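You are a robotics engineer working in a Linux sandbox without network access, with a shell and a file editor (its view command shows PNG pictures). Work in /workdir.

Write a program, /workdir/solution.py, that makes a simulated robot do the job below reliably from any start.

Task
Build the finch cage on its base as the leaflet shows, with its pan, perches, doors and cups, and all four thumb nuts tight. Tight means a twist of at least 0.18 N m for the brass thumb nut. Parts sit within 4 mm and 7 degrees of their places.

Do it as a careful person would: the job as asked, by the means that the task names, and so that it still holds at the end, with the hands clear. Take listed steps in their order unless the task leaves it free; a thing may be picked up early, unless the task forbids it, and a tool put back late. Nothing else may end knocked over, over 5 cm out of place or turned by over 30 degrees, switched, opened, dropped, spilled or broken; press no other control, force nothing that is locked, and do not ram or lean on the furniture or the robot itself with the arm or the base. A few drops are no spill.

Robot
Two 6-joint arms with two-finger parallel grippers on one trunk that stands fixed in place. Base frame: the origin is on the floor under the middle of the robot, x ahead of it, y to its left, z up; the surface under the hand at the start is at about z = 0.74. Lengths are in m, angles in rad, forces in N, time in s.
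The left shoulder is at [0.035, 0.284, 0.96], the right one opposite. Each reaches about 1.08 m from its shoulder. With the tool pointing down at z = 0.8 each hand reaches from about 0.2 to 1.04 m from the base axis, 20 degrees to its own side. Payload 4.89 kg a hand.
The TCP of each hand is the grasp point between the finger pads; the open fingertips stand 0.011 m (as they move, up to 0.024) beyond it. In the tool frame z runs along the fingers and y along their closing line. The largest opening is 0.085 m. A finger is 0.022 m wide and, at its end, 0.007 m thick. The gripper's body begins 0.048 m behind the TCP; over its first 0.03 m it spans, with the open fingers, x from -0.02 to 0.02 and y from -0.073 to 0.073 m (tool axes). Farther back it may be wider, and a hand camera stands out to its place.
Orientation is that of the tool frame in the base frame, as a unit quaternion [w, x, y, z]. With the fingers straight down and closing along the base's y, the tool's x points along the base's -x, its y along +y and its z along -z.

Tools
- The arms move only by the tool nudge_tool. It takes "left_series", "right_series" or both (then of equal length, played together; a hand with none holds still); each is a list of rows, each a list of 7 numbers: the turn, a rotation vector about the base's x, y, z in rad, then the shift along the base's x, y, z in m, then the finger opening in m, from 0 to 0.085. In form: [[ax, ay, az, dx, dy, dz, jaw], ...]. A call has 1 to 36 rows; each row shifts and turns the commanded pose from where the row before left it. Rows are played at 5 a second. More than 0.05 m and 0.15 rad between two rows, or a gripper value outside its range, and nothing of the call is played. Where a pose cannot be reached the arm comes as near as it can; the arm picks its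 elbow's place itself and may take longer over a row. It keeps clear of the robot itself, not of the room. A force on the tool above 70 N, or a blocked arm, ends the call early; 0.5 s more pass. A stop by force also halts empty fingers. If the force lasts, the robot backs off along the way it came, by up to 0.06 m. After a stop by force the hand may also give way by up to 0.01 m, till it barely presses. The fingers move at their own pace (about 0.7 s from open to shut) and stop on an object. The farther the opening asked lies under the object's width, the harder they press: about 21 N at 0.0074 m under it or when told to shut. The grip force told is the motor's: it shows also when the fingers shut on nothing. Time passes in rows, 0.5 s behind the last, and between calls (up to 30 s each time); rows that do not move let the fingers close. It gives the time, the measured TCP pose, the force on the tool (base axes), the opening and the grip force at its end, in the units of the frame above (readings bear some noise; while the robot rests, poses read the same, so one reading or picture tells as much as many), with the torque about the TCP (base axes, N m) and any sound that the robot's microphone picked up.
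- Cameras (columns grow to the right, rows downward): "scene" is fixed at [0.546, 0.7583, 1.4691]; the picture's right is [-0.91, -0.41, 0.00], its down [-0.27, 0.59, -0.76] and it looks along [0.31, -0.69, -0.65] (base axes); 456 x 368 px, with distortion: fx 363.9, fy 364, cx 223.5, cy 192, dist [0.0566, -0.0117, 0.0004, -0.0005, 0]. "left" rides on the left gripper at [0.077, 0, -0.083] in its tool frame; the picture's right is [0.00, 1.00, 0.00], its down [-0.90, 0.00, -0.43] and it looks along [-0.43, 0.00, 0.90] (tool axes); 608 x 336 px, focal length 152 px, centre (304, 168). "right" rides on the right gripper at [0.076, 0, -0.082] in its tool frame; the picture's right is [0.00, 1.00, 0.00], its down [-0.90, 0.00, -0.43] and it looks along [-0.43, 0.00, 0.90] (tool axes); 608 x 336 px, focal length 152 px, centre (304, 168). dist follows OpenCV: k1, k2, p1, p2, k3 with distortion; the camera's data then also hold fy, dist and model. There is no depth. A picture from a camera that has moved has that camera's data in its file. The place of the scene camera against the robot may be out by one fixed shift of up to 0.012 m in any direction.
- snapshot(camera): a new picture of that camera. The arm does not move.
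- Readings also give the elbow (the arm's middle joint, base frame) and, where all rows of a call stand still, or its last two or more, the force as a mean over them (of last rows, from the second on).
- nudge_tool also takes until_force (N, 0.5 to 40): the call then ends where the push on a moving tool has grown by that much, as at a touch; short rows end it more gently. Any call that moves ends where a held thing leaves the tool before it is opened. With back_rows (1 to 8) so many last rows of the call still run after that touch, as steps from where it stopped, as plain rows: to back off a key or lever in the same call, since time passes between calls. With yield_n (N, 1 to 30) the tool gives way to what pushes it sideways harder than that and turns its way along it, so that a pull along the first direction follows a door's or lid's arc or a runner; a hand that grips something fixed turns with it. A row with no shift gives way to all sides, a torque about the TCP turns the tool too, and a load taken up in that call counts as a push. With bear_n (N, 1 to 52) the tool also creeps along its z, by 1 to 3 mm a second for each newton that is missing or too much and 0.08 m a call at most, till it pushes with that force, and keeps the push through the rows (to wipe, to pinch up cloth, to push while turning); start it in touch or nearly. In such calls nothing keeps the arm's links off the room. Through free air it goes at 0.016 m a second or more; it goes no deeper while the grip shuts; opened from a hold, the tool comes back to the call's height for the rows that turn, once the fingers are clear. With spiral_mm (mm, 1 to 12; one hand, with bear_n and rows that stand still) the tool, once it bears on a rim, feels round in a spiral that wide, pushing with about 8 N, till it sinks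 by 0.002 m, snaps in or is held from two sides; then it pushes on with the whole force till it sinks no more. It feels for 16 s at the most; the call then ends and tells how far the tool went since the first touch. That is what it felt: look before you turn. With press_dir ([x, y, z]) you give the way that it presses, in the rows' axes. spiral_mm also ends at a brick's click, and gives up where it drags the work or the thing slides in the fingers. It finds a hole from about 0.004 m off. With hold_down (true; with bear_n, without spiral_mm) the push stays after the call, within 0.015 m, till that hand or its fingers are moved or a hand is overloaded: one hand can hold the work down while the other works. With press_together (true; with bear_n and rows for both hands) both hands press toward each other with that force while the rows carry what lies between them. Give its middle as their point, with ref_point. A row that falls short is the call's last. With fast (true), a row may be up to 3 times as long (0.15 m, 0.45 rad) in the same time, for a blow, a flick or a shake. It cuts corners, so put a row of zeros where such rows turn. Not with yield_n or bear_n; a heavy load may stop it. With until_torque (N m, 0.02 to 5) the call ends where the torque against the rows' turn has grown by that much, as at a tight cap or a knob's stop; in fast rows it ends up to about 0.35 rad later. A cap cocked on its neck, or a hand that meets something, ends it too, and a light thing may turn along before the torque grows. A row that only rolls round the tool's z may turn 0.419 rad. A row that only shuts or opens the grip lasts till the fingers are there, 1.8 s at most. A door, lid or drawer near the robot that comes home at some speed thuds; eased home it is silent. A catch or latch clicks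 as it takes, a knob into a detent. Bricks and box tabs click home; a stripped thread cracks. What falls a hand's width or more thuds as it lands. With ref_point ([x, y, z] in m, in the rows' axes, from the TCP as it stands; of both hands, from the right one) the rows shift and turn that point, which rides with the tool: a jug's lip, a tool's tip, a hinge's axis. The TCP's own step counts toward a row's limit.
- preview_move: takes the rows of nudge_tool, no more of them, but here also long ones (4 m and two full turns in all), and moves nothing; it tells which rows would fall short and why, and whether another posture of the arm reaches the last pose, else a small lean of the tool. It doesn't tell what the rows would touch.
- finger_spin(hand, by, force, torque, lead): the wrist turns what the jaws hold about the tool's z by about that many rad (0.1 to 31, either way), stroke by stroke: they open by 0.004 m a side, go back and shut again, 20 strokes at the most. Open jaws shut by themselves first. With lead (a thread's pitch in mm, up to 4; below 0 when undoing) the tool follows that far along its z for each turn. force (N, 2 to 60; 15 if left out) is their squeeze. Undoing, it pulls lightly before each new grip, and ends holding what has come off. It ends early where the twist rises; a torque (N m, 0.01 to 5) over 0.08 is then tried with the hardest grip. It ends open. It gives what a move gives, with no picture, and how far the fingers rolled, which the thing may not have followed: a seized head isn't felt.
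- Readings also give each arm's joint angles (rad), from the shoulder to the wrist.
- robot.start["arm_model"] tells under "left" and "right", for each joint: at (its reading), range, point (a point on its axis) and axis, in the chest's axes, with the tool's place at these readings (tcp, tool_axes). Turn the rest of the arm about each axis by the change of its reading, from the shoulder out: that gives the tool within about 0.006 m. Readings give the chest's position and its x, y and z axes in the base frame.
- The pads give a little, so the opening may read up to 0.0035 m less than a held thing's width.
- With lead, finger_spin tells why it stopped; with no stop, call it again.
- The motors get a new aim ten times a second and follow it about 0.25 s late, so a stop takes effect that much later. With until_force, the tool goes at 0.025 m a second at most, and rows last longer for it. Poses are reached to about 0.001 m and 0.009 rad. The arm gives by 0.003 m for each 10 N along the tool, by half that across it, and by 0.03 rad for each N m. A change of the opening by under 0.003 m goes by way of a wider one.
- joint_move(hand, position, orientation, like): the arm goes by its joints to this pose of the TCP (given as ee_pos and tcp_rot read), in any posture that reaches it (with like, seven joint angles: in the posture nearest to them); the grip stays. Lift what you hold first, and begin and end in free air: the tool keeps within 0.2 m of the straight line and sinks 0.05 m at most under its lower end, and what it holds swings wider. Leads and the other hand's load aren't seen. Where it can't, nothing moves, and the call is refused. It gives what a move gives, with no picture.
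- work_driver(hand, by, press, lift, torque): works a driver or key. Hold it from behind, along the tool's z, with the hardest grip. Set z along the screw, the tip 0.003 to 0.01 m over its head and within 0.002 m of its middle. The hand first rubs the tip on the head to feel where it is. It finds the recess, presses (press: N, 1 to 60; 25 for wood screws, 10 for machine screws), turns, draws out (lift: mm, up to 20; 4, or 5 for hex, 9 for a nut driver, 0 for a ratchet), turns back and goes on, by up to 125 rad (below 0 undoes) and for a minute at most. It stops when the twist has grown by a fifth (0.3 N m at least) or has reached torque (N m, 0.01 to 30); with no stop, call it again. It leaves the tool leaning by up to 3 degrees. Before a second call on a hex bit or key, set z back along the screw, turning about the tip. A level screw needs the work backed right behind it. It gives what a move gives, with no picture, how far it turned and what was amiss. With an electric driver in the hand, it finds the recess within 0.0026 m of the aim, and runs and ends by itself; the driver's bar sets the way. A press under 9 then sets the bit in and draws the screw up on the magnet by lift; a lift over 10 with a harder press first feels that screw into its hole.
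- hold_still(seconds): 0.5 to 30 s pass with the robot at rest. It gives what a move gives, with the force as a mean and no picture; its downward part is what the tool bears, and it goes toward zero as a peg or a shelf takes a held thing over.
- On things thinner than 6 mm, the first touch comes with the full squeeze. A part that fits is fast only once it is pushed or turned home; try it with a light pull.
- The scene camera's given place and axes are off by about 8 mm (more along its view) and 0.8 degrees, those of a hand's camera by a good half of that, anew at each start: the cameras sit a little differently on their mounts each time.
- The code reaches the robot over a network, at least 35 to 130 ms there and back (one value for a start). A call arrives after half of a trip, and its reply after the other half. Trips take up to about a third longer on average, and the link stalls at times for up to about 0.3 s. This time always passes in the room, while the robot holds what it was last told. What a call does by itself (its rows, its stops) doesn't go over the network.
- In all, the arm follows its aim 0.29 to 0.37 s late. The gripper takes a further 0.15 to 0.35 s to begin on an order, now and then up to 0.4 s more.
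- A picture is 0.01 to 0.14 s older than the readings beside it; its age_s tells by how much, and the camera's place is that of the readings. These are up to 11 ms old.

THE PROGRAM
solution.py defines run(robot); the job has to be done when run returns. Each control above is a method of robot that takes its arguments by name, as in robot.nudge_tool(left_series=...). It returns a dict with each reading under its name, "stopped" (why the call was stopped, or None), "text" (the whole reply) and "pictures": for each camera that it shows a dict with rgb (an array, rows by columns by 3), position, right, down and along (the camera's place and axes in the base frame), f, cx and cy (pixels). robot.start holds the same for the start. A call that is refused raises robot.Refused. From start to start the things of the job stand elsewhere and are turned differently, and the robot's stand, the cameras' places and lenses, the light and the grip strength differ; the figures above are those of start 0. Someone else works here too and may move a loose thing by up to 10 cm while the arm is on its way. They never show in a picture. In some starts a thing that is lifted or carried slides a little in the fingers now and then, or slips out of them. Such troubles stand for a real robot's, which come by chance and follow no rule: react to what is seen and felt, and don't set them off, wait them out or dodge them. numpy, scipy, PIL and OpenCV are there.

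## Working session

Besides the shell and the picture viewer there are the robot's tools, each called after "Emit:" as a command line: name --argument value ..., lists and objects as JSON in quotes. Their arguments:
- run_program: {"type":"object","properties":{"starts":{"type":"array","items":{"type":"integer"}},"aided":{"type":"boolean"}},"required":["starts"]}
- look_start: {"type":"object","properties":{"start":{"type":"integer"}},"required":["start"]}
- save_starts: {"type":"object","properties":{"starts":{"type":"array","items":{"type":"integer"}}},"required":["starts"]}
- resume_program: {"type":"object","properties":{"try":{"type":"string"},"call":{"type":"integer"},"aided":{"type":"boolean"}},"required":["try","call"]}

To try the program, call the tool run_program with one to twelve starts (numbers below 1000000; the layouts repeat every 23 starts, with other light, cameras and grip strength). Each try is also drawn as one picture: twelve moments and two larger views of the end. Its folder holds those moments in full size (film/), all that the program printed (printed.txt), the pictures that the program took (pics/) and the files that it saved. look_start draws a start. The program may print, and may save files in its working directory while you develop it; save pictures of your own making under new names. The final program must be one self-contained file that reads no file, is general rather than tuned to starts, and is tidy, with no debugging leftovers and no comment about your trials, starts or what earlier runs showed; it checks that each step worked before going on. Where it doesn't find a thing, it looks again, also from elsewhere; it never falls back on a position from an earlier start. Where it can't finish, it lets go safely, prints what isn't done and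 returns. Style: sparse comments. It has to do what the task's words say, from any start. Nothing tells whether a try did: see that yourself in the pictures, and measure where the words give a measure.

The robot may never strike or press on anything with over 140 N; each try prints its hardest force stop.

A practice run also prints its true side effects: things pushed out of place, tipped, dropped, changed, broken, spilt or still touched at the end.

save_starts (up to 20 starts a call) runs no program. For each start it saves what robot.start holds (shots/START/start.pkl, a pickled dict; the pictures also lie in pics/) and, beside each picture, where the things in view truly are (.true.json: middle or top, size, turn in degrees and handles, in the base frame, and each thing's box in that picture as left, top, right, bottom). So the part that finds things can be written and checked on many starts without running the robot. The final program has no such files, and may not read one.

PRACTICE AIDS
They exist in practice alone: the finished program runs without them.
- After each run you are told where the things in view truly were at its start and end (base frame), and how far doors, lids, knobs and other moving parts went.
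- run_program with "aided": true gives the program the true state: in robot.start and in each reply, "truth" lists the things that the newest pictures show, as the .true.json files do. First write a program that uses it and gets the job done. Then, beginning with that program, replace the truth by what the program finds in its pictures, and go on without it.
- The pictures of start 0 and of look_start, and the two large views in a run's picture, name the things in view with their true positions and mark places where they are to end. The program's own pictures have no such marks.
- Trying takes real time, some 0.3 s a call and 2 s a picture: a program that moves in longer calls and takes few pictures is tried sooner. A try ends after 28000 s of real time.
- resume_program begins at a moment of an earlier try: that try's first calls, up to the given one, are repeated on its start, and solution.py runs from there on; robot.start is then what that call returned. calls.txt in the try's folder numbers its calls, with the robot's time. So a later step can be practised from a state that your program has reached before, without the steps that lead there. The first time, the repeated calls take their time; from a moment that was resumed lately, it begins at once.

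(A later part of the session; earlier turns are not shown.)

```bash
cd /workdir; cat src/60_scout.py; cat src/45_find.py
```

```text
# ---------------------------------------------------------------- looking around

LOOKOUTS = [(760, 220, 1090, 20, 0, 0), (660, 300, 1120, 30, -15, 0), (800, 300, 1130, 25, -30, 0)]
# The left camera's places in the cage's frame, with the tool's lean, heading and roll.
TOUR = [(-220, 200, 260, 0, 0, 0), (-220, 160, 195, 55, -15, 0), (-200, 0, 215, 45, -10, 0),
        (-130, 20, 300, 10, -20, -70), (-60, 220, 270, 35, -60, -25), (-60, 130, 320, 25, -20, 75),
        (20, 290, 280, 35, 0, 0), (-20, 480, 265, 25, 0, 0), (-130, 430, 270, 5, 0, 0),
        (-235, 500, 265, 0, 0, 0), (-170, 330, 280, 0, 0, 80)]


class Scout(Rig):
    """Finds the base and keeps track of the loose parts."""

    def survey(self):
        views = [self.snap(hand) for hand in self.hands]
        for x, y, z, *angles in LOOKOUTS:
            for hand in self.hands:
                self.go(hand, mirrored(mm(x, y, z) @ leaning(*angles), hand.side))
                views.append(self.snap(hand))
            cage, score = find_base(views, self.random)
            log("base", score, at(cage) * 1e3)  #D
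            if score > LIKELY:
                break
        else:
            raise Trouble("the cage's base is not to be seen")
        self.cage = cage
        views += self.tour()
        self.cage = calibrate_afresh(views, cage, self.random)
        if agreement(views, FIXTURE, self.cage) < CERTAIN:
            self.cage = calibrate_afresh(views, find_base(views, self.random)[0], self.random)
        log("cage", at(self.cage) * 1e3, rotvec(self.cage) * 1e3, agreement(views, FIXTURE, self.cage))  #D
        learn_board_colour(views, self.cage)
        if doubtful := self.take_stock(views, KIT):
            self.take_stock(views + self.tour(0.03), doubtful)
        self.unseen = []

    def tour(self, scatter=0):
        views = []
        for hand in self.hands:
            self.park(hand.other)
            for x, y, z, *angles in TOUR:
                tool = self.cage @ mirrored(mm(x, y, z) @ leaning(*angles) @ shift(-at(CAMERA)), hand.side)
                tools = shift(self.random.normal(0, scatter, 3) * (1, 1, 0) - np.outer(range(4), 0.03 * X)) @ tool
                free = np.isfinite(hand.strain(tools)) & (self.world(hand).gaps(hand.balls(tools)).min(1) > 0.012)
                if free.any():
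                    self.go(hand, tools[free][0])
                    views.append(self.snap(hand))
        return views

    def take_stock(self, views, kinds):
        """Finds the parts of these kinds in the pictures. Gives the kinds that are left in doubt."""
        scores = {part: 0 for part in self.parts if part.kind in kinds}
        for part in scores:
            part.T = None
        for kind in kinds:
            for find in (in_racks, functools.partial(search, random=self.random)):
                missing = [part for part in scores if part.kind is kind and part.T is None]
                found = find(views, kind, self.cage, self.placed()) if missing else []
                found and log("stock", kind.name, *[show(self, kind, *f) for f in found[:KIT[kind] + 1]])  #D
                for (score, T), part in zip(found, missing):
                    scores[part], part.T = score, T if score > LIKELY else None
        return list(dict.fromkeys(part.kind for part, score in scores.items() if score < SURE))

    def leads(self, part):
        """Yields a pose (or None) and a point at which to look for a loose part, likeliest first, and
        the score that a find there must reach."""
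        kind, last = part.kind, part.T
        if last is not None:
            yield last, kind.centre(last), FAIR
            yield None, kind.centre(last), CERTAIN
        if part.fell_from is not None:
            local = carry(inv(self.cage), part.fell_from[None])
            if any(p.built and p.kind is ROOF for p in self.parts) and (abs(local[0, :2]) < (0.09, 0.125)).all():
                yield None, at(self.cage @ mm(0, 0, ROOF_TOP)) + local[0] * (0.5, 0.5, 0), CERTAIN
            yield None, ground(self.cage, local[:, :2], 10)[0], CERTAIN
        part.T = part.fell_from = None
        found = search(self.tour(0.02), kind, self.cage, self.placed(), self.random)
        log("tour", *[show(self, kind, *f) for f in found[:4]])  #D
        for needed in (CERTAIN, FAIR):
            for score, T in found[:3]:
                if score > LIKELY:
                    yield T, kind.centre(T), needed

    def look_about(self, kind, near):
        """Pictures of the surroundings of a point, keeping above whatever may lie there."""
        self.unseen = [(np.array([[*near, 0.2, 0.2, min(1.8 * kind.size, 0.13), CLEAR]]), np.eye(4))]
        try:
            return self.look(near + at(rot(Z, range(0, 360, 30)) @ mm(100, 0, 0)), 3)
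        finally:
            self.unseen = []

    def locate(self, part):
        """Finds a loose part, and finds it again there in fresh pictures, which it gives."""
        kind, placed = part.kind, self.placed(part)
        for guess, near, needed in self.leads(part):
            for least in (LIKELY, SURE, SURE):
                part.T = guess
                views = self.look_about(kind, near) if guess is None else self.look(kind.points(guess), 2)
                score, T = (0, None) if guess is None else settle(views, kind, guess, placed, 2)
                log("track", kind.name, show(self, kind, score, T))  #D
                doubtful = score < needed + 0.1 or kind in (DOOR, END, NUT) or part.misses
                floor = self.cage @ mm(0, 0, ROOF_TOP * (near[2] - self.cage[2, 3] > POST_TOP * MM))
                found = search(views, kind, floor, placed, self.random, near) if doubtful else []
                found and log("near", *[show(self, kind, *f) for f in found[:2]])  #D
                stays = score >= needed
                for rival, U in found:
                    if rival > score + (0.15 if stays and norm(kind.centre(U) - near) > 0.025 else 0.03):
                        score, T = rival, U
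                if guess is not None and T is not None and norm(kind.centre(T) - near) < 0.008:
                    if score < needed:
                        break
                    part.T = T
                    return views
                if score < least:
                    break
                guess, near, needed = T, kind.centre(T), SURE if score > needed else max(needed, SURE)
        part.T = None
        raise Trouble(f"the {kind.name} is not to be found")

    def confirm(self, hand, part, views):
        """A last look from where the hand starts for the part."""
        view, placed, shape = self.snap(hand), self.placed(part), part.kind.shape
        before = agreement(views, shape, part.T, placed)
        part.T = settle([*views, view], part.kind, part.T, placed, 1)[1]
        visible = len(shown(view, shape, part.T, placed)) > 0.3 * len(shape.marks)
        log("confirm", before, visible, show(self, part.kind, agreement([view], shape, part.T, placed), part.T))  #D
        if visible and not part.doubted and agreement([view], shape, part.T, placed) < 0.5 * before:
            part.doubted = True
            raise Trouble(f"the {part.kind.name} may have been moved")

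    def measure(self, hand, views, caution=1):
        """Updates how the part sits in the fingers. The farther it would have slid, the more evidence that takes."""
        def worth(rival):
            dist, angle = apart(rival[1] @ kind.middle, np.array([T, last]) @ kind.middle)
            stretch = np.mean(8 * dist + 0.3 * angle)
            return rival[0] - caution * (0.025 + min(stretch, 0.1 + 0.2 * stretch))

        log_measure(self, hand, views)  #D
        kind, T, last, placed = hand.held.kind, hand.T @ hand.anchor, hand.T @ hand.grip, self.placed()
        pivot = backed(hand.T, PAD * MM - fingertip(hand.width))
        rock = 0.1 if hand.hold["flat"] else 2
        snug, loose = np.array([0.3, 0.5, 0.3, rock, 0.2 + rock, rock]), np.array([2, 0.5, 2, rock, 3, rock])
        score, best = fit(views, kind, T, placed, snug, pivot, 3)
        rivals = rival_fits(views, kind, last, placed, loose, pivot, self.random)
        if len(views) > 1 and max(score, *(s for s, _ in rivals)) < CERTAIN:
            sagged = shift(0.018 * (hand.T[2, 1] * hand.T[:3, 1] - Z)) @ last
            rivals += rival_fits(views, kind, sagged, placed, loose, pivot, self.random)
            if kind in (BACK, FRONT):  # a bracket can tip over between the pads
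                tipped = rival_fits(views, kind, last, placed, np.array([2, 0.3, 2, 3, 3, 3]), pivot, self.random)
                rivals += [(s - 0.07, U) for s, U in tipped]
        rival, U = max(rivals, key=worth)
        if rival > FAIR and worth((rival, U)) > score:
            others = [view for view in views if view.lens is not hand.lens]
            if credit(others, kind, U, placed) < credit(others, kind, best, placed) + 0.03:
                sight = unit(at(pivot) - at(hand.T @ CAMERA))  # the hand's own camera cannot judge the distance
                U = shift(sight * (sight @ (at(pivot) - at(U @ inv(T) @ pivot)))) @ U
            best = U
        log("inhand", len(views), score, show_slip(pivot, T, best), "SLID" if best is U else "", rival, show_slip(pivot, T, U), show(self, kind, 0, best)[4:])  #D
        slip = inv(pivot) @ best @ inv(T) @ pivot
        hand.grip = shift(-0.7 * at(slip) * Y) @ inv(hand.T) @ best
        if hand.hold["flat"] and norm(rotvec(slip) * (1, 0, 1)) > 3 * DEG:
            hand.firm = False

    def follow_base(self, views):
        """Notices if the work board has been shifted."""
        placed = [(p.kind.shape.boxes, p.T) for p in self.parts if p.built]
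        fits = [refine(views, FIXTURE, self.cage, (2, 2, 0.02, 0.01, 0.01, 0.3), reaches, placed, self.cage)
                for reaches in ((2, 1.5), (12, 8, 5, 3, 2, 1.5))]
        before, *scores = (agreement(views, FIXTURE, T, placed) for T in (self.cage, *fits))
        log("base", before, max(scores), (at(fits[np.argmax(scores)]) - at(self.cage)) * 1e3)  #D
        cage = fits[np.argmax(scores)]
        if max(scores) > max(before + 0.2, SURE) and np.dot(apart(cage, self.cage), (1, 0.12)) > 0.0035:
            change, self.cage = cage @ inv(self.cage), cage
            for part in self.parts:
                part.T = None if part.T is None else change @ part.T

    def watch(self, hand, poses):
        """Sends the other hand to look at the held part along the closing line, out of the way of these poses."""
        points = hand.held.kind.points(hand.T @ hand.grip)
        shunned = points.mean(0) + (hand.T @ rot(Y, range(0, 180, 45)))[:, :3, 0]
        self.aim(hand.other, points, shunned, np.array([hand.T, *poses]))

    def snap_both(self):
        return [self.snap(hand) for hand in self.hands]


# ---------------------------------------------------------------- finding

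BOARD_HEIGHT = 0.752
LIKELY, FAIR, SURE, CERTAIN = 0.36, 0.44, 0.5, 0.6


def calibrate(views, cage, trust, reaches):
    """Fits the base's pose and the cameras' mounts together; trust scales how far they may move."""
    lenses = list(dict.fromkeys(view.lens for view in views))
    sights = []
    for view in views:
        marks, k = shown(view, FIXTURE, cage), 6 + 6 * lenses.index(view.lens)
        if len(marks):
            sights.append((view, lambda x, marks=marks, k=k, lead=inv(view.T) @ cage: (
                marks, inv(twist(x[k:k + 6])) @ lead @ twist(x[:6]))))
    slack = np.r_[8, 8, 4, 0.02, 0.02, 1, [4, 4, 8, 0.6, 0.6, 0.6] * len(lenses)]
    x = align(sights, trust * slack * np.tile(MM_DEG, 1 + len(lenses)), reaches)
    for lens, change in zip(lenses, x[6:].reshape(-1, 6)):
        lens.mount = lens.mount @ twist(change)
    return cage @ twist(x[:6])


def find_base(views, random):
    """The rough pose of the cage's frame and how well the pictures bear it out."""
    x, y, yaw = grid(np.arange(0.65, 1.1, 0.01), np.arange(-0.3, 0.3, 0.01), np.arange(-24, 25, 3)).T
    poses = shift(np.c_[x, y, np.full(len(x), BOARD_HEIGHT)]) @ rot(Z, yaw)
    judge = functools.partial(likeness, views, thinned(FIXTURE.marks, 150))
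    poses, _ = climb(judge, poses, np.eye(4), (5, 5, 1, 0, 0, 1), random, (8, 4, 4), 30)
    for view in views:
        view.lens.mount = np.eye(4)
    cage = calibrate(views, poses[0], 1, (8, 6, 4, 3, 2))
    return cage, agreement(views, FIXTURE, cage)


def calibrate_afresh(views, cage, random):
    """Calibrates each camera from several first guesses, as one may lock on a wrong edge, then both together."""
    cages = []
    for lens in dict.fromkeys(view.lens for view in views):
        own, trials = [view for view in views if view.lens is lens], []
        for mount in (lens.mount, np.eye(4), *twist(random.normal(size=(8, 6)) * (5, 5, 8, 0.4, 0.4, 0.4) * MM_DEG)):
            lens.mount = mount
            T = calibrate(own, shift(random.normal(0, 0.002, 3)) @ cage, 1, (10, 7, 5, 3, 2))
            trials.append((agreement(own, FIXTURE, T), T, lens.mount))
        score, T, lens.mount = max(trials, key=lambda trial: trial[0])
        cages.append((score, T))
    cage = max(cages, key=lambda trial: trial[0])[1]
    return calibrate(views, calibrate(views, cage, 0.6, (4, 3, 2)), 0.3, (2, 1.5))


def learn_board_colour(views, cage):
    points = carry(cage, grid(range(-230, 90, 20), range(-420, 430, 20), [0]) * MM)
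    for lens in {view.lens for view in views}:
        tones = [v.sample(v.tones, v.project(points)[None])[0, v.sees(points)] for v in views if v.lens is lens]
        lens.board = np.median(np.vstack(tones), 0)


def ground(cage, xy, height):
    """The points so many mm over the board, or over the table beside it."""
    on_board = (abs(xy) < (0.245, 0.44)).all(1)
    return carry(cage, np.c_[xy, (height + np.where(on_board, 0, TABLE)) * MM])


def best_views(views, point, size, solids, count):
    """The pictures that show most of a thing of this size at this point, from near by."""
    probes = point + np.vstack([0 * Z, 0.7 * size * np.array([X, Y, -X, -Y])]) + 0.005 * Z
    worth = np.array([v.sees(probes, solids).mean() ** 2 / max(norm(at(v.T) - point), 0.15) for v in views])
    return [views[k] for k in np.argsort(-worth)[:count] if worth[k] > 0.5]


def seeds(views, kind, cage, placed, near=None):
    """Spots in the cage's frame that are worth a search, likeliest first, and the search's half width."""
    xs, ys = np.arange(-0.28, 0.33, 0.004), np.arange(-0.66, 0.572, 0.004)
    xy = grid(xs, ys)
    allowed = np.ones(len(xy), bool) if near is None else norm(xy - carry(inv(cage), near[None])[0, :2]) < 0.16
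    if kind.cue is None:
        tiles = (grid(range(len(xs)), range(len(ys))) % 25 == 12).all(1)
        return xy[tiles & allowed], 0.05
    height, width = (12 if kind.size > 0.11 else 35, 25) if kind.cue == "mesh" else (kind.rests[0][1], 3)
    points = ground(cage, xy, height)
    allowed &= Solids(placed).gaps(np.c_[points, np.zeros(len(xy))], 0.01) > 0
    votes = np.zeros((len(xs), len(ys)))
    votes.flat[allowed] = vote(views, kind.cue, points[allowed], Solids([(b[b[:, 6] == BLANKING], T) for b, T in placed]))
    width = 8 if kind.rests is CUP_RESTS else width
    votes = cv2.blur(votes ** (3 if kind.cue == "mesh" else 1), (width, width)).ravel()
    found = []
    while len(found) < 14 and votes.max() > 0.06:
        found.append(xy[votes.argmax()])
        votes[norm(xy - found[-1]) < 0.015 + 0.3 * kind.size] = 0
    return found, 0.003 + 0.4 * kind.size


def hue(views, kind, T):
    """How well the coloured bits of a part show their colour."""
    if not len(kind.shape.spots):
        return np.ones(T.shape[:-2])
    return vote(views, kind.cue, carry(T, kind.shape.spots)).mean(-1)


def credit(views, kind, T, placed):
    """How far the pictures bear out a part at this pose, from 0 to 1."""
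    outline = agreement(views, kind.shape.only(OUTLINE), T, placed)
    rest = [agreement(views, kind.shape.only(g), T, placed, 0.6 * outline) for g in np.unique(kind.shape.marks[:, 15])[1:]]
    colour = max([hue([view], kind, T) for view in views], default=0)
    if kind is DOOR and any(norm(at(view.T @ inv(CAMERA)) - kind.centre(T)) < 0.055 for view in views):
        colour += 0.15  # the fingers hide and shade the knob
    return np.mean([outline, outline, *rest]) * min(1, colour / 0.4)


def true_to_type(views, kind, T, placed):
    """Of the poses with the same outline, the one whose telltale features the pictures show."""
    if len(kind.lookalikes) == 1:
        return T
    telltale, solids = kind.shape.only(TELLTALE), Solids(placed)

    def merit(U):
        sunk_or_afloat = max(abs(solids.gaps(moved_balls(U, kind.balls), 0.005).min()) - 0.002, 0)
        colour = np.mean([hue([view], kind, U) for view in views])
        return agreement(views, telltale, U, placed) + colour - 30 * sunk_or_afloat

    return max(T @ kind.lookalikes, key=merit)


def fit(views, kind, T, placed, slack, pivot, rough):
    """Fits a known or roughly known pose. Gives how well it agrees with the pictures, and the pose."""
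    if rough:
        T = refine(views, kind.shape.only(OUTLINE), T, slack, (rough, 3, 2), placed, pivot)
    T = refine(views, kind.shape, T, slack, (2, 1.5), placed, pivot)
    return credit(views, kind, T, placed), T


def rival_fits(views, kind, T, placed, slack, pivot, random):
    """Fits from T and from the likeliest of the poses that lie several slacks away from it."""
    poses = pivot @ twist(random.normal(size=(3000, 6)) * 3 * slack * MM_DEG) @ inv(pivot) @ T
    starts = [T]
    for U in poses[np.argsort(-likeness(views, kind.outline, poses, 4))[:100]]:
        if len(starts) < 9 and all(kind.unlike(U, start) > 0.003 for start in starts):
            starts.append(U)
    return [fit(views, kind, start, placed, slack, pivot, 5) for start in starts]


def settle(views, kind, T, placed, slack):
    """The fit for a part that lies within about slack mm of T."""
    free = slack * kind.play
    free[2:5] *= kind.wobble(T)
    return fit(views, kind, T, placed, free, shift(kind.centre(T)), 2 * slack if slack > 1.5 else 0)


def close_in(views, kind, poses, random, tilted):
    def judge(poses, cell):
        return likeness(views, kind.outline, poses, cell) + 0.5 * hue(views, kind, poses)

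    cells = (8, 4, 4, 2, 2) if kind.size > 0.08 else (4, 4, 2, 2) if kind.size > 0.03 else (2, 2)
    jitter = 0.7 * cells[0] * kind.play
    jitter[2:5] *= tilted
    return climb(judge, poses, kind.middle, jitter, random, cells, 48 if tilted else 24)


def weigh(views, kind, T, placed, slack=1.6):
    T = true_to_type(views, kind, settle(views, kind, T, placed, slack)[1], placed)
    return settle(views, kind, T, placed, 1)


def blanked(placed, kind):
    """The placed things, with whatever could pass for this kind of part struck out of the pictures."""
    def blank(boxes):
        yellow = kind.cue == "yellow" and any(boxes is k.shape.boxes for k in KIT if k.cue == "yellow")
        mesh = (boxes[:, 6] == MESH) & (kind.cue == "mesh")
        return np.c_[boxes[:, :6], np.where(mesh | yellow, BLANKING, boxes[:, 6])]

    return [(blank(boxes), T) for boxes, T in placed]


def search(views, kind, cage, placed, random, near=None):
    """Poses at which the pictures may show a part of this kind, with their scores, best first."""
    placed = blanked(placed, kind)
    spots, spread = seeds(views, kind, cage, placed, near)
    solids, rough, tried, found = Solids(placed), [], [], []
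    for xy in spots:
        chosen = best_views(views, ground(cage, xy[None], kind.rests[0][1])[0], kind.size, solids, 5)
        for tilted in (False, True):
            rests = [rest for rest in kind.rests if bool(rest[2]) == tilted]
            if rests and len(chosen) > 1:
                poses = kind.resting(cage, xy + random.uniform(-spread, spread, (int(1e5 * spread), 2)), random, rests)
                poses, scores = close_in(chosen[:4], kind, poses, random, tilted)
                rough += [(score - 0.02 * tilted, T, chosen) for T, score in zip(poses, scores)]
    for _, T, chosen in sorted(rough, key=lambda r: -r[0]):
        rivals = [U for U in tried if norm(kind.centre(T) - kind.centre(U)) < 0.02]
        fresh = len(rivals) < 4 and all(kind.unlike(T, U) > 0.0025 for U in rivals)
        if len(tried) < 8 + 3 * KIT[kind] and fresh and vacant(solids, kind, T):
            tried.append(T)
            score, T = weigh(chosen, kind, T, placed)
            second_sight = sorted(len(shown(view, kind.shape, T, placed)) for view in chosen)[-2]
            sunk = kind is NUT and solids.gaps(moved_balls(T, kind.balls), 0.005).min() < -0.0025
            found.append((score * min(1, 5 * second_sight / len(kind.shape.marks)) - kind.oddness(T) - 0.15 * sunk, T))
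    distinct = []
    for score, T in sorted(found, key=lambda r: -r[0]):
        if all(norm(kind.centre(T) - kind.centre(U)) > 0.012 + 0.25 * kind.size for _, U in distinct):
            distinct.append((score, T))
    return distinct


def vacant(solids, kind, T):
    """Whether a part could lie there without sharing the place of something else or hanging in the air."""
    gaps = solids.gaps(moved_balls(T, kind.balls), 0.05)
    return (gaps < -0.004).mean() < 0.1 and (gaps < -0.0015).mean() < 0.4 and gaps.min() < min(kind.size, 0.045)


def in_racks(views, kind, cage, placed):
    """The parts of this kind that the pictures show in their holders."""
    found = []
    for rack in kind.racks:
        chosen = best_views(views, kind.centre(cage @ rack), kind.size, Solids(placed), 5)
        found.append(settle(chosen, kind, settle(chosen, kind, cage @ rack, placed, 3)[1], placed, 1))
    return [(score, T) for score, T in found if score > SURE]
```

```bash
cd /workdir; cat src/42_kinds.py; cat src/70_handle.py; cat dev/tflip.py; cat dev/tflip2.py; grep -n "def trial" -A45 dev/harness.py
```

```text
class Kind:
    """A sort of part. Rests are the ways it can lie: (turn, height of its middle, play in tilt and
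    height, share). Twins are the turns that leave it the same, lookalikes those that only keep its
    outline. Racks are the work board's holders for it."""

    def __init__(self, name, shape, middle, rests, grips, twins=(), lookalikes=(), cue=None, racks=()):
        self.name, self.shape, self.rests, self.cue, self.racks = name, shape, rests, cue, racks
        self.middle = mm(*middle)
        self.balls = shape.balls()
        self.size = norm(self.balls[:, :3] - at(self.middle)).max()
        self.twins, self.lookalikes = (about(at(self.middle), np.array([np.eye(4), *turns]))
                                       for turns in (twins, lookalikes))
        levers = norm(np.cross(np.eye(3)[:, None], self.balls[:, :3] - at(self.middle))).max(1)
        self.play = np.r_[1, 1, 1, np.minimum(0.06 / levers, 3)]  # mm and degrees that move it about a mm
        groups = [OUTLINE] if len(lookalikes) else [OUTLINE, TELLTALE]
        self.outline = thinned(shape.marks[np.isin(shape.marks[:, 15], groups)], 48)
        self.grips, itself = np.concatenate(grips), Solids([(shape.boxes, np.eye(4))])
        for distance in (0, 0.012, 0.025):
            gaps = itself.gaps(gripper_balls(backed(self.grips["tool"], distance), self.grips["opening"]))
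            self.grips = self.grips[spare_room(gaps) > 0]

    def centre(self, T):
        return at(T @ self.middle)

    def points(self, T):
        return carry(T, thinned(self.shape.marks, 24)[:, :3])

    def unlike(self, T, U):
        """How far the part's outline at one pose strays from that at the other."""
        marks = self.shape.marks[self.shape.marks[:, 15] == OUTLINE]
        moved = carry(inv(U) @ T, marks[:, :3])
        nearest = marks[cdist(moved, marks[:, :3]).argmin(1)]
        away = moved - nearest[:, :3]
        return np.maximum(norm(np.cross(away, nearest[:, 3:6])), norm(away) - 0.004).max()

    def wobble(self, T):
        """How free the part's height and tilt are: hardly, if it sits squarely on a flat side."""
        return 0.1 if any(not tilt and norm(R[2, :3] - T[2, :3]) < 0.05 for R, _, tilt, *_ in self.rests) else 1

    def oddness(self, T):
        """How much more evidence it takes to believe in this pose than in the part's usual one."""
        return (self.rests[0][0] is LEVEL) * (min(norm(T[2, :3] - Z), 0.03) + 0.06 * (T[2, 2] < 0.1))

    def resting(self, cage, xy, random, rests):
        """Random poses from these rests with the middle over these points."""
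        turns, *numbers = zip(*rests)
        height, tilt, play, share = np.array(numbers, float)
        pick = random.choice(len(share), len(xy), p=share / share.sum())
        a, b, c, d = random.uniform(-1, 1, (4, len(xy)))
        tipped = rot(Z, 180 * a) @ rot(X, tilt[pick] * b) @ rot(Z, 180 * c) @ np.array(turns)[pick]
        return shift(ground(cage, xy, height[pick] + play[pick] * d)) @ tipped @ inv(self.middle)


def spare_room(gaps, reserve=1):
    """From the gaps of a hand's balls: the room around it, or 0 where it does not fit."""
    pads, rest = gaps[..., :PAD_BALLS].min(-1), gaps[..., PAD_BALLS:].min(-1)
    return np.where((pads > 0.002 * (reserve - 0.9)) & (rest > 0.0005 + 0.0025 * reserve), rest, 0)


LEVEL, FACE_DOWN, FACE_UP = np.eye(4), rot(X, -90), rot(X, 90)
FLIPS = [rot(axis, 180) for axis in (X, Y, Z)]
ALL_ROUND = range(15, 360, 15)
PANEL_RESTS = [(LEVEL, 69, 5, 0, 1), (FACE_DOWN, 16, 16, 10, 2)]
CUP_RESTS = [(LEVEL, 19, 0, 0, 1), (rot(X, 73), 19, 3, 2, 4), (FLIPS[0], 19, 0, 0, 0.5)]
NUT_RESTS = [(LEVEL, 9.1, 0, 0, 1), (FLIPS[0], 4.9, 0, 0, 1), (LEVEL, 11, 95, 5, 1)]

PAN = Kind("pan", pan_shape(), (52, 0, 11), [(LEVEL, 11, 0, 0, 1), (LEVEL, 18, 14, 7, 1)], pan_grips())
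POST = Kind("post", post_shape(), (0, 0, 72),
            [(LEVEL, 72, 0, 0, 1), (FACE_DOWN, 10, 0, 0, 1), (FACE_DOWN, 22, 18, 12, 1), (LEVEL, 68, 35, 6, 1)],
            post_grips(), twins=rot(Z, [90, 180, 270]))
BACK = Kind("back", back_shape(), (0, 0, 69), PANEL_RESTS, bracket_grips() + edge_pinches(188, 138),
            lookalikes=FLIPS, cue="mesh", racks=[mm(169.5, 333, 0) @ rot(Z, -90) @ rot(X, 2)])
FRONT = Kind("front", front_shape(), (0, 0, 69), PANEL_RESTS, front_grips() + bracket_grips() + edge_pinches(188, 138),
             lookalikes=FLIPS, cue="mesh", racks=[mm(95, 333, 0) @ rot(Z, 90) @ rot(X, -2)])
END = Kind("end", end_shape(), (0, 0, 69),
           [(FACE_DOWN, 40, 44, 12, 6), (rot(X, -58), 38, 2, 3, 1), (rot(X, -50), 45, 2, 3, 1),
            (FACE_UP, 10, 12, 9, 1), (LEVEL, 69, 8, 1, 1)],
           end_grips() + edge_pinches(118, 138), lookalikes=FLIPS, cue="mesh",
           racks=[mm(-131, 365 * s, 0) @ rot(Z, 90 - 90 * s) for s in both(1)])
DOOR = Kind("door", door_shape(), (0, 0, 30),
            [(FACE_DOWN, 21, 1, 1, 2), (rot(X, -60), 16, 2, 1, 2), (FACE_DOWN, 18, 50, 8, 5),
             (FACE_UP, 2, 1, 1, 1), (LEVEL, 30, 5, 1, 1)], door_grips(),
            lookalikes=[a @ b for a in (LEVEL, FLIPS[2]) for b in rot(Y, [0, 90, 180, 270])][1:], cue="red")
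PERCH = Kind("perch", perch_shape(), (0, 0, 0), [(LEVEL, 5, 0, 0, 1), (LEVEL, 15, 20, 9, 1)], perch_grips(),
             twins=[a @ b for a in (LEVEL, FLIPS[2]) for b in rot(X, [0, *ALL_ROUND])][1:],
             racks=[mm(x, -265, 17) @ rot(Z, 90) for x in (-156, -91)])
ROOF = Kind("roof", roof_shape(), (0, 0, 7), [(LEVEL, 7, 0, 0, 2), (LEVEL, 18, 12, 10, 1)], roof_grips(),
            twins=FLIPS[2:], cue="mesh")
NUT = Kind("thumb nut", nut_shape(), (0, 0, 9.1), NUT_RESTS, nut_grips(), rot(Z, ALL_ROUND), FLIPS[:1], "yellow")
SEED_CUP = Kind("yellow cup", cup_shape(), (0, 0, 19), CUP_RESTS, cup_grips(), rot(Z, ALL_ROUND), cue="yellow")
WATER_CUP = Kind("blue cup", cup_shape(), (0, 0, 19), CUP_RESTS, cup_grips(), rot(Z, ALL_ROUND), cue="blue")
KIT = {PAN: 1, POST: 4, FRONT: 1, BACK: 1, PERCH: 2, ROOF: 1, DOOR: 2, END: 2, SEED_CUP: 1, WATER_CUP: 1, NUT: 4}


class Part:
    def __init__(self, kind):
        self.kind, self.T, self.built = kind, None, False
        self.fell_from, self.doubted = None, False
        self.misses, self.fumbles = [], []  # tool poses at which taking it failed: in the room, and on the part

    @contextlib.contextmanager
    def attempt(self, tool, grip):
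        try:
            yield
        except Trouble:
            self.misses.append(tool)
            self.fumbles.append(grip["tool"])
            raise


class Seat:
    """A part's place in the cage's frame. The part waits at `hover` before the mouth, goes in along `way`
    over `run` mm and is surely caught after `catch` mm. The mouth is felt for in steps of `slop` mm, sooner
    along y than along x by the factor `bias`. A nut still stands proud by its `thread` when it is in."""

    def __init__(self, name, kind, T, run, slop=1, catch=10, way=-Z, hover=(0, 0, 22), bias=1, thread=0):
        self.name, self.kind, self.T, self.way = name, kind, T, way
        self.run, self.slop, self.catch = run * MM, slop * MM, catch * MM
        self.hover = np.array(hover) * MM - self.run * way
        spots = sorted(grid(range(-2, 3), range(-2, 3)), key=lambda spot: norm(spot * (bias, 1)))
        self.probes = self.slop * np.array(spots[:3] + spots[:1] + spots[3:13])
        self.thread = self.proud = thread * MM
        self.part, self.felt, self.done = None, False, False

    def vacate(self):
        part, self.part, self.proud = self.part, None, self.thread
        part.built, part.fell_from = False, part.kind.centre(part.T)


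def leaflet():
    """The steps in their order, each a list of seats that may be filled in any order."""
    def pair(name, kind, place, *entry, **more):
        return [Seat(name.format(side), kind, place(s), *entry, **more) for side, s in SIDES.items()]

    rows, wall = (("rear", ROD_X), ("front", -ROD_X)), POST_TOP - RAIL
    front = Seat("front", FRONT, mm(-ROD_X, 0, RAIL) @ rot(Z, 90), wall, 1.2, hover=(0, 0, 30), bias=0.7)
    return [
        [Seat("pan", PAN, mm(-83, 0, PAN_FLOOR + 1.3), 125, 1.5, 14, way=unit(X - 0.022 * Z), hover=(-12, 0, 15))],
        *[pair(row + " {} post", POST, lambda s: mm(x, s * ROD_Y, RECESS), ROD_TOP - RECESS, 1.5, 16) for row, x in rows],
        [Seat("back", BACK, mm(ROD_X, 0, RAIL) @ rot(Z, -90), wall, 1.2, hover=(-8, 0, 30), bias=0.7)],
        [front],
        pair("{} end", END, lambda s: mm(0, s * ROD_Y, RAIL) @ rot(Z, 90 - 90 * s), wall, 1.2,
             hover=(0, 0, 30), bias=1.4),
        pair("{} perch", PERCH, lambda s: mm(0, s * BRACKET_X, RAIL + BRACKET_Z + 5), 46, 1.5, 12),
        pair("{} door", DOOR, lambda s: front.T @ mm(s * DOOR_X, 3.7, DOOR_Z), 57, 1.1, 13,
             way=unit(0.026 * X - Z), hover=(-55, 0, 15), bias=1.8),
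        [Seat("roof", ROOF, mm(0, 0, POST_TOP), ROD_TOP - POST_TOP, 1.2)],
        *[pair(row + " {} thumb nut", NUT, lambda s: mm(x, s * ROD_Y, ROOF_TOP), 3, thread=6.2) for row, x in rows],
        *[[Seat(kind.name, kind, mm(0, s * (ROD_Y + RING_Y), 89), 21, 2.5, hover=(0, 22 * s, 10))]
          for kind, s in ((SEED_CUP, 1), (WATER_CUP, -1))]]


# ---------------------------------------------------------------- handling

SQUEEZE, RELEASE = 0.012, 0.011
RELAY_COST, FAR_SEAT_COST = 5, 0.8
MEETING_POINTS = np.array([(-185, 0, 130), (-175, 0, 210), (-160, 0, 300)]) * MM
MEETING_TURNS = leaning(*grid((10, 35, 60, 85, 105), range(-120, 31, 25), range(0, 360, 30)).T)


def stages_to_take(T, grips):
    return [(T, grips["opening"]), (T, grips["width"]), (backed(T, APPROACH / 2), grips["opening"]),
            (backed(T, APPROACH), grips["opening"])]


def stages_to_leave(T, width):
    return [(T, width), *[(backed(T, share * APPROACH), width + RELEASE) for share in (0, 0.5, 1)]]


def shyness(T, misses):
    """A cost on poses that are like those that have failed."""
    gaps = [apart(T, miss) for miss in misses]
    return sum(1.5 * np.exp(-dist / 0.02 - angle / 0.5) for dist, angle in gaps)


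class Handler(Scout):
    """Gets a part into a hand in such a way that it can be built in."""

    def target(self, seat):
        return self.cage @ seat.T @ shift(seat.proud * Z)

    def berths(self, hand, part, seat, tools, widths, reserve=1):
        """The cost of building the part in, for each tool pose on it and each of its twins."""
        T, width, R = self.target(seat) @ part.kind.twins @ tools[:, None], widths[:, None], self.cage[:3, :3]
        stages = stages_to_leave(T, width) + [(shift(R @ seat.hover) @ T, width)]
        stages += [(shift(-run * R @ seat.way) @ T, width) for run in np.arange(seat.run + 0.004, 0.01, -0.03)]
        if part.kind is NUT:
            stages += [(about(at(self.target(seat)), rot(Z, -angle)) @ T, width + RELEASE) for angle in (30, 60)]
        return hand.effort(stages, self.world(hand, part, other_at=hand.other.rest), reserve)

    def building_costs(self, part, seats):
        """For each hand, the cost of building the part in with each of its grips."""
        grips = part.kind.grips
        firm = grips[grips["firm"]]
        costs = {hand: np.full(len(grips), np.inf) for hand in self.hands}
        for hand in self.hands:
            costs[hand][grips["firm"]] = np.min([self.berths(hand, part, seat, firm["held"], firm["width"]).min(1)
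                                                 + FAR_SEAT_COST * k for k, seat in enumerate(seats)], 0)
        return costs

    def meetings(self, giver, part, hold, width, wishes):
        """Yields ways for the other hand to take the part: the giver's pose, a grip and a twin."""
        kind, taker = part.kind, giver.other
        grips = kind.grips
        straight = apart(grips["tool"], grips["held"])[1] < 0.01
        index, twin = np.nonzero(np.outer(straight & np.isfinite(wishes), np.ones(len(kind.twins))))
        cost = (wishes + grips["cost"] + shyness(grips["tool"], part.fumbles))[index]
        tools = hold @ kind.twins[twin] @ grips["tool"][index]
        if not len(index):
            return
        fingers = Solids([], [gripper_balls(T, jaw) for T, jaw in stages_to_leave(np.eye(4), width)[:3]])
        room = np.min([fingers.gaps(gripper_balls(T, jaws)).min(1) for T, jaws in stages_to_take(tools, grips[index])], 0)
        cost = np.where(room > 0.0035, cost + 0.012 / np.maximum(room, 0.0035), np.inf)
        world = Solids([(boxes + 0.009 * np.r_[0, 0, 0, 1, 1, 1, 0], T) for boxes, T in self.placed(part)])
        places = shift(carry(self.cage, MEETING_POINTS))[:, None] @ mirrored(MEETING_TURNS, giver.side)
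        places = np.array([giver.T, *places.reshape(-1, 4, 4) @ shift(-kind.centre(hold))])
        ease = giver.effort(stages_to_leave(places, width)[1::2], world) + 3 * places[:, 2, 3]
        ease[world.gaps(moved_balls(places @ hold, thinned(kind.balls, 50))).min(1) < 0.016] = np.inf
        ease[0] += -1 if giver.held and cdist(at(places[:1]), at(places[1:])).min() < 0.005 else np.inf
        places, ease = places[np.isfinite(ease)], ease[np.isfinite(ease)]
        for batch in np.array_split(np.argsort(cost)[:min(np.isfinite(cost).sum(), 90)], 3):
            goals = places @ tools[batch, None]
            total = cost[batch, None] + ease + taker.strain(goals) + 2 * shyness(goals, part.misses)
            for row in np.argsort(total.min(1, initial=np.inf)):
                k, best = batch[row], np.argsort(total[row])[:20]
                stages = stages_to_take(places[best] @ tools[k], grips[index[k]])
                fits = np.isfinite(total[row, best] + taker.effort(stages, world))
                for place in places[best[fits]]:
                    if arms_apart(giver, place, taker, place @ tools[k]):
                        yield place, grips[index[k]], kind.twins[twin[k]]
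                        break

    def relay(self, giver, part, hold, width, costs, passes):
        """The first of so many hand-overs that end in a grip fit for building, or None."""
        if passes == 1:
            return next(self.meetings(giver, part, hold, width, costs[giver.other]), None)
        ways = self.meetings(giver, part, hold, width, self.random.uniform(0, 0.5, len(part.kind.grips)))
        for place, grip, twin in itertools.islice(ways, 8):
            if self.relay(giver.other, part, inv(grip["held"]), grip["width"], costs, 1):
                return place, grip, twin
        return None

    def plan_pick(self, part, costs, reserve):
        """The cost, hand, grip and twin with which to pick a loose part up, or None."""
        grips, options = part.kind.grips, []
        T = part.T @ part.kind.twins @ grips["tool"][:, None]
        stages = stages_to_take(T, grips[:, None]) + [(shift(0.04 * Z) @ T, grips["width"][:, None])]
        toll = grips["cost"][:, None] + 20 * (part.kind is POST) * norm((at(T) - part.kind.centre(part.T))[..., :2])
        toll += shyness(T, part.misses)
        for hand in self.hands:
            cost = hand.effort(stages, self.world(hand, part, other_at=hand.other.rest), reserve) + toll
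            total = cost.min(1) + np.minimum(costs[hand], RELAY_COST)
            options += [(total[k], hand, k, cost[k].argmin()) for k in np.flatnonzero(np.isfinite(total))]
        options.sort(key=lambda option: option[0])
        for passes, count in ((1, 8), (2, 3), (0, 0)):  # last resort: lay it down better
            for rank, (cost, hand, k, twin) in enumerate(options):
                if np.isfinite(costs[hand][k]) or not passes or rank < count and self.relay(
                        hand, part, inv(grips[k]["held"]), grips[k]["width"], costs, passes):
                    return cost, hand, grips[k], part.kind.twins[twin]
        return None

    def close_on(self, hand, part, tool, grip):
        """From just before it, takes hold of the part; backs off if that fails."""
        start = hand.T
        self.feel(hand, tool, 4, 0.005)
        if apart(hand.T, tool)[0] < 0.003:
            self.set_jaw(hand, grip["width"] - SQUEEZE)
            leeway = 0.004 + 0.03 * apart(grip["tool"], grip["held"])[1]
            if feels_like(hand.width, grip["width"]) and hand.width < grip["width"] + leeway:
                off = inv(hand.T) @ tool
                hand.held, hand.hold, hand.firm = part, grip, grip["firm"]
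                hand.grip = hand.anchor = twist(np.r_[at(off) * (1, 0, 1), rotvec(off) * Y]) @ inv(grip["held"])
                return
            self.set_jaw(hand, grip["opening"])
        self.slide(hand, start, 0.01)
        raise Trouble(f"the fingers did not get hold of the {part.kind.name}")

    def let_go(self, hand):
        hand.held = None
        self.set_jaw(hand, hand.width + RELEASE)
        self.slide(hand, backed(hand.T, APPROACH), 0.012)

    def pick_up(self, seats):
        loose = [part for part in self.parts if part.kind is seats[0].kind and not part.built]
        part = min(loose, key=lambda p: (p.fell_from is None, p.T is None, len(p.misses) // 2,
                                         0 if p.T is None else norm(at(p.T) - at(self.target(seats[0])))))
        views = self.locate(part)
        seats.sort(key=lambda seat: norm(at(part.T) - at(self.target(seat))))
        costs = self.building_costs(part, seats)
        plan = self.plan_pick(part, costs, 1) or self.plan_pick(part, costs, 0.3)
        if plan is None:
            part.misses += [np.eye(4)] * 2
            raise Trouble(f"no hand can get at the {part.kind.name}")
        _, hand, grip, twin = plan
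        log("pick", part.kind.name, hand.name, plan[0], show_grip(self, grip, part.T @ twin))  #D
        self.park(hand.other)
        with part.attempt(part.T @ twin @ grip["tool"], grip):
            self.go(hand, backed(part.T @ twin @ grip["tool"], APPROACH), grip["opening"])
            self.confirm(hand, part, views)
            self.close_on(hand, part, part.T @ twin @ grip["tool"], grip)
        self.lift(hand)
        return hand

    def lift(self, hand):
        """Raises the held part till it is free, but not into anything above it."""
        lifts = shift(np.arange(0.04, 0.19, 0.005)[:, None] * Z) @ hand.T
        gaps = self.world(hand).gaps(hand.balls(lifts), 0.012)
        passable = np.isfinite(hand.strain(lifts)) & (gaps > np.minimum(np.maximum.accumulate(gaps) - 0.005, 0.001)).all(1)
        log("lift", np.cumprod(passable).sum(), gaps.min(1)[::2] * 1e3)  #D
        self.slide(hand, lifts[np.where(np.cumprod(passable), gaps.min(1), -1).argmax()], 0.008)

    def hand_over(self, giver, seats):
        part, taker = giver.held, giver.other
        costs = self.building_costs(part, seats)
        for attempt in range(3):
            plan = (self.relay(giver, part, giver.grip, giver.width, costs, 1)
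                    or self.relay(giver, part, giver.grip, giver.width, costs, 2))
            if plan is None:
                self.set_down(giver)
                raise Trouble(f"the {part.kind.name} could not be passed on")
            place, grip, twin = plan
            log("meet", at(inv(self.cage) @ place) * 1e3, place[:3, 2], show_grip(self, grip, place @ giver.grip @ twin))  #D
            if attempt and np.allclose(place, giver.T):
                break
            self.park(taker)
            with part.attempt(place @ giver.grip @ twin @ grip["tool"], grip):
                self.go(giver, place)
            self.watch(giver, [])
            views = self.snap_both()
            self.measure(giver, views)
        with part.attempt(giver.T @ giver.grip @ twin @ grip["tool"], grip):
            self.go(taker, backed(giver.T @ giver.grip @ twin @ grip["tool"], APPROACH), grip["opening"])
            self.measure(giver, [*views, self.snap(taker)])
            self.close_on(taker, part, giver.T @ giver.grip @ twin @ grip["tool"], grip)
        self.let_go(giver)
        self.park(giver)
        return taker

    def set_down(self, hand, anyhow=True):
        """Lays the held part on a free patch of the work board or, failing that and if it must, where it is."""
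        self.travel(hand.other, hand.other.rest)
        part, world = hand.held, self.world(hand)
        xy = self.random.uniform((-0.21, -0.4), (0.1, 0.4), (1500, 2))
        spots = part.kind.resting(self.cage, xy, self.random, part.kind.rests)
        spots = spots @ self.random.choice(part.kind.lookalikes, len(xy)) @ self.random.choice(part.kind.twins, len(xy))
        lowest = carry(inv(self.cage) @ spots, part.kind.balls[:, :3])[..., 2].min(1)
        tools = shift((0.003 - lowest)[:, None] * Z) @ spots @ inv(hand.grip)
        above = shift(0.035 * Z) @ tools
        cost = hand.effort(stages_to_leave(tools, hand.width) + [(above, hand.width)], world)
        cost += 30 * part.kind.centre(tools @ hand.grip)[:, 2] - spots[:, 2, 2] + 3 * norm(xy - MEETING_POINTS[0, :2])
        cost[world.gaps(moved_balls(above @ hand.grip, part.kind.balls), 0.04).min(1) < 0.033] = np.inf
        if not (any(np.isfinite(cost[k]) and self.travel(hand, above[k]) for k in np.argsort(cost)[:4]) or anyhow):
            return
        self.feel(hand, shift(-0.3 * Z) @ hand.T, 3, 0.005)
        part.T, part.fell_from = None, part.kind.centre(hand.T @ hand.grip)
        self.let_go(hand)


def arms_apart(one, T, other, U):
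    a, b = (h.body(backed(V, np.array([0, APPROACH])), 0.05) for h, V in ((one, T), (other, U)))
    pairs = ((a[:, -len(ARM_RADII):], b), (b[:, -len(ARM_RADII):], a))
    return all(Solids([], body).gaps(arm).min() > 0.018 for arm, body in pairs)
from tchk import *
for run in sys.argv[1:]:
    run=os.path.basename(run); c=calls(run); o=[]
    for m in records(run):
        if len(m['views'])<2: continue
        b=Builder(R0)
        try: harness.restore(b,m['state'])
        except Exception as e: break
        h=[h for h in b.hands if h.name==m['hand']][0]; h.T,h.width,h.firm=m['T'],m['width'],True; k=h.held.kind
        if k not in (END,BACK,FRONT,DOOR): continue
        V=recviews(run,m,c); b.measure(h,V); T=h.T@h.grip; P=b.placed()
        F=[fit(V,k,U,P,.5*k.play,shift(k.centre(T)),0) for U in T@k.lookalikes]
        t=[agreement(V,k.shape.only(TELLTALE),U,P) for s,U in F]; s=[f[0] for f in F]
        if t[0]-max(t[1:])<.15: o.append('%s%d:%.2f/%.2f(%d) c%.2f/%.2f'%(k.name[0],m['call'],t[0],max(t[1:]),1+np.argmax(t[1:]),s[0],max(s[1:])))
        else: o.append(k.name[0])
    print(run[1:3]+run[9:].rjust(4),*[x.replace('0.','.') for x in o],flush=True)
from off import *
import re
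kinds=[k for k,n in KIT.items() for _ in range(n)]
for run in sys.argv[1:]:
    run=os.path.basename(run); c=calls(run); o=[]
    for l in open(f'/workdir/runs/{run}/log.txt'):
        m=re.match(r'(\d+) track end ([\d.]+)(\[.*?\])',l)
        if not m: continue
        n=int(m[1]); C,L,d=ckstate(run,n); V=[load(c[k],L,.06) for k in sorted(k for k in c if k<=n)[-2:]]; x=carry(C,np.array([eval(m[3])])*MM)[0]
        me=min((p for k,p in zip(kinds,d['parts']) if k is END and p['T'] is not None),key=lambda p:norm(END.centre(p['T'])-x))
        P=[(FIXTURE.boxes,C),(LEAFLET.boxes,C@LEAFLET_POSE)]+[(k.shape.boxes,p['T']) for k,p in zip(kinds,d['parts']) if p['T'] is not None and p is not me]
        T0=shift(x-END.centre(me['T']))@me['T']; r=[]
        for flip in END.lookalikes:
            s,T=settle(V,END,T0@flip,P,2); s2,U=weigh(V,END,T,P); r.append('%d'%apart(U,T0@END.lookalikes)[1].argmin())
            if s2<s-.03: r.append('(%.2f>%.2f)'%(s,s2))
        o.append(f'{n}:'+''.join(r)+' %.2f'%s2)
    print(run,*o,flush=True)
122:def trial(b):
123-    start=int(os.getcwd().split('start')[-1]); order,precise=TRIALS[start]
124-    nuts={s.name[:-10]:s for s in b.seats if s.thread}
125-    b.steps=[st for st in b.steps if st[0].kind not in (NUT,SEED_CUP,WATER_CUP)]+[[nuts[n]] for n in order]
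126-    if precise:
127-        play=b.play; set_jaw=b.set_jaw; goal=[None]; opt=[dict(yield_n=30)]
128-        def p(h,path,jaws=None,**k):
129-            if k.get('fast') and k.get('until_torque'):
130-                stud=at(next(s for s in b.seats if s.thread and s.part and not s.done).part.T)
131-                fine=[about(stud,rot(Z,a))@T for T in path for a in (16,8,0)]
132-                fine=fine[apart(np.array(fine[:4]),h.T)[1].argmin():]
133-                fine=[*between(h.T,fine[0],.02,.14),*fine[1:]]
134-                try: return play(h,fine,jaws,until_torque=k['until_torque'],**opt[0])
135-                except Trouble as t:
136-                    log('REFUSED',t); opt[0]={}; return play(h,fine,jaws,until_torque=k['until_torque'])
137-            goal[0]=path[-1] if k.get('fast') else None
138-            return play(h,path,jaws,**k)
139-        def sj(h,j):
140-            if goal[0] is not None and j<h.jaw: g=goal[0]; goal[0]=None; play(h,[g]*3,[h.jaw,h.jaw,j],yield_n=30)
141-            else: set_jaw(h,j)
142-        b.play=p; b.set_jaw=sj
143-    b.build()
144-    LIMIT[0]=CALLS[0]+100; log('==','nudge',f'{NOW[0]:.0f}s')
145-    feel=b.feel
146-    def stepwise(h,goal,force,step=.003):
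147-        if step>.001: return feel(h,goal,force,step)
148-        for T in between(h.T,goal,.001,1):
149-            if feel(h,T,force,step): return True
150-    if start%2: b.feel=stepwise
151-    b.ease_front_in(1.5); b.feel=feel
152-    b.ease_front_in(4)
153-TRIALS={13:(['rear left','front left'],0),18:(['front right','rear right'],0),36:(['rear left','front left'],1),41:(['front right','rear right'],1)}
```

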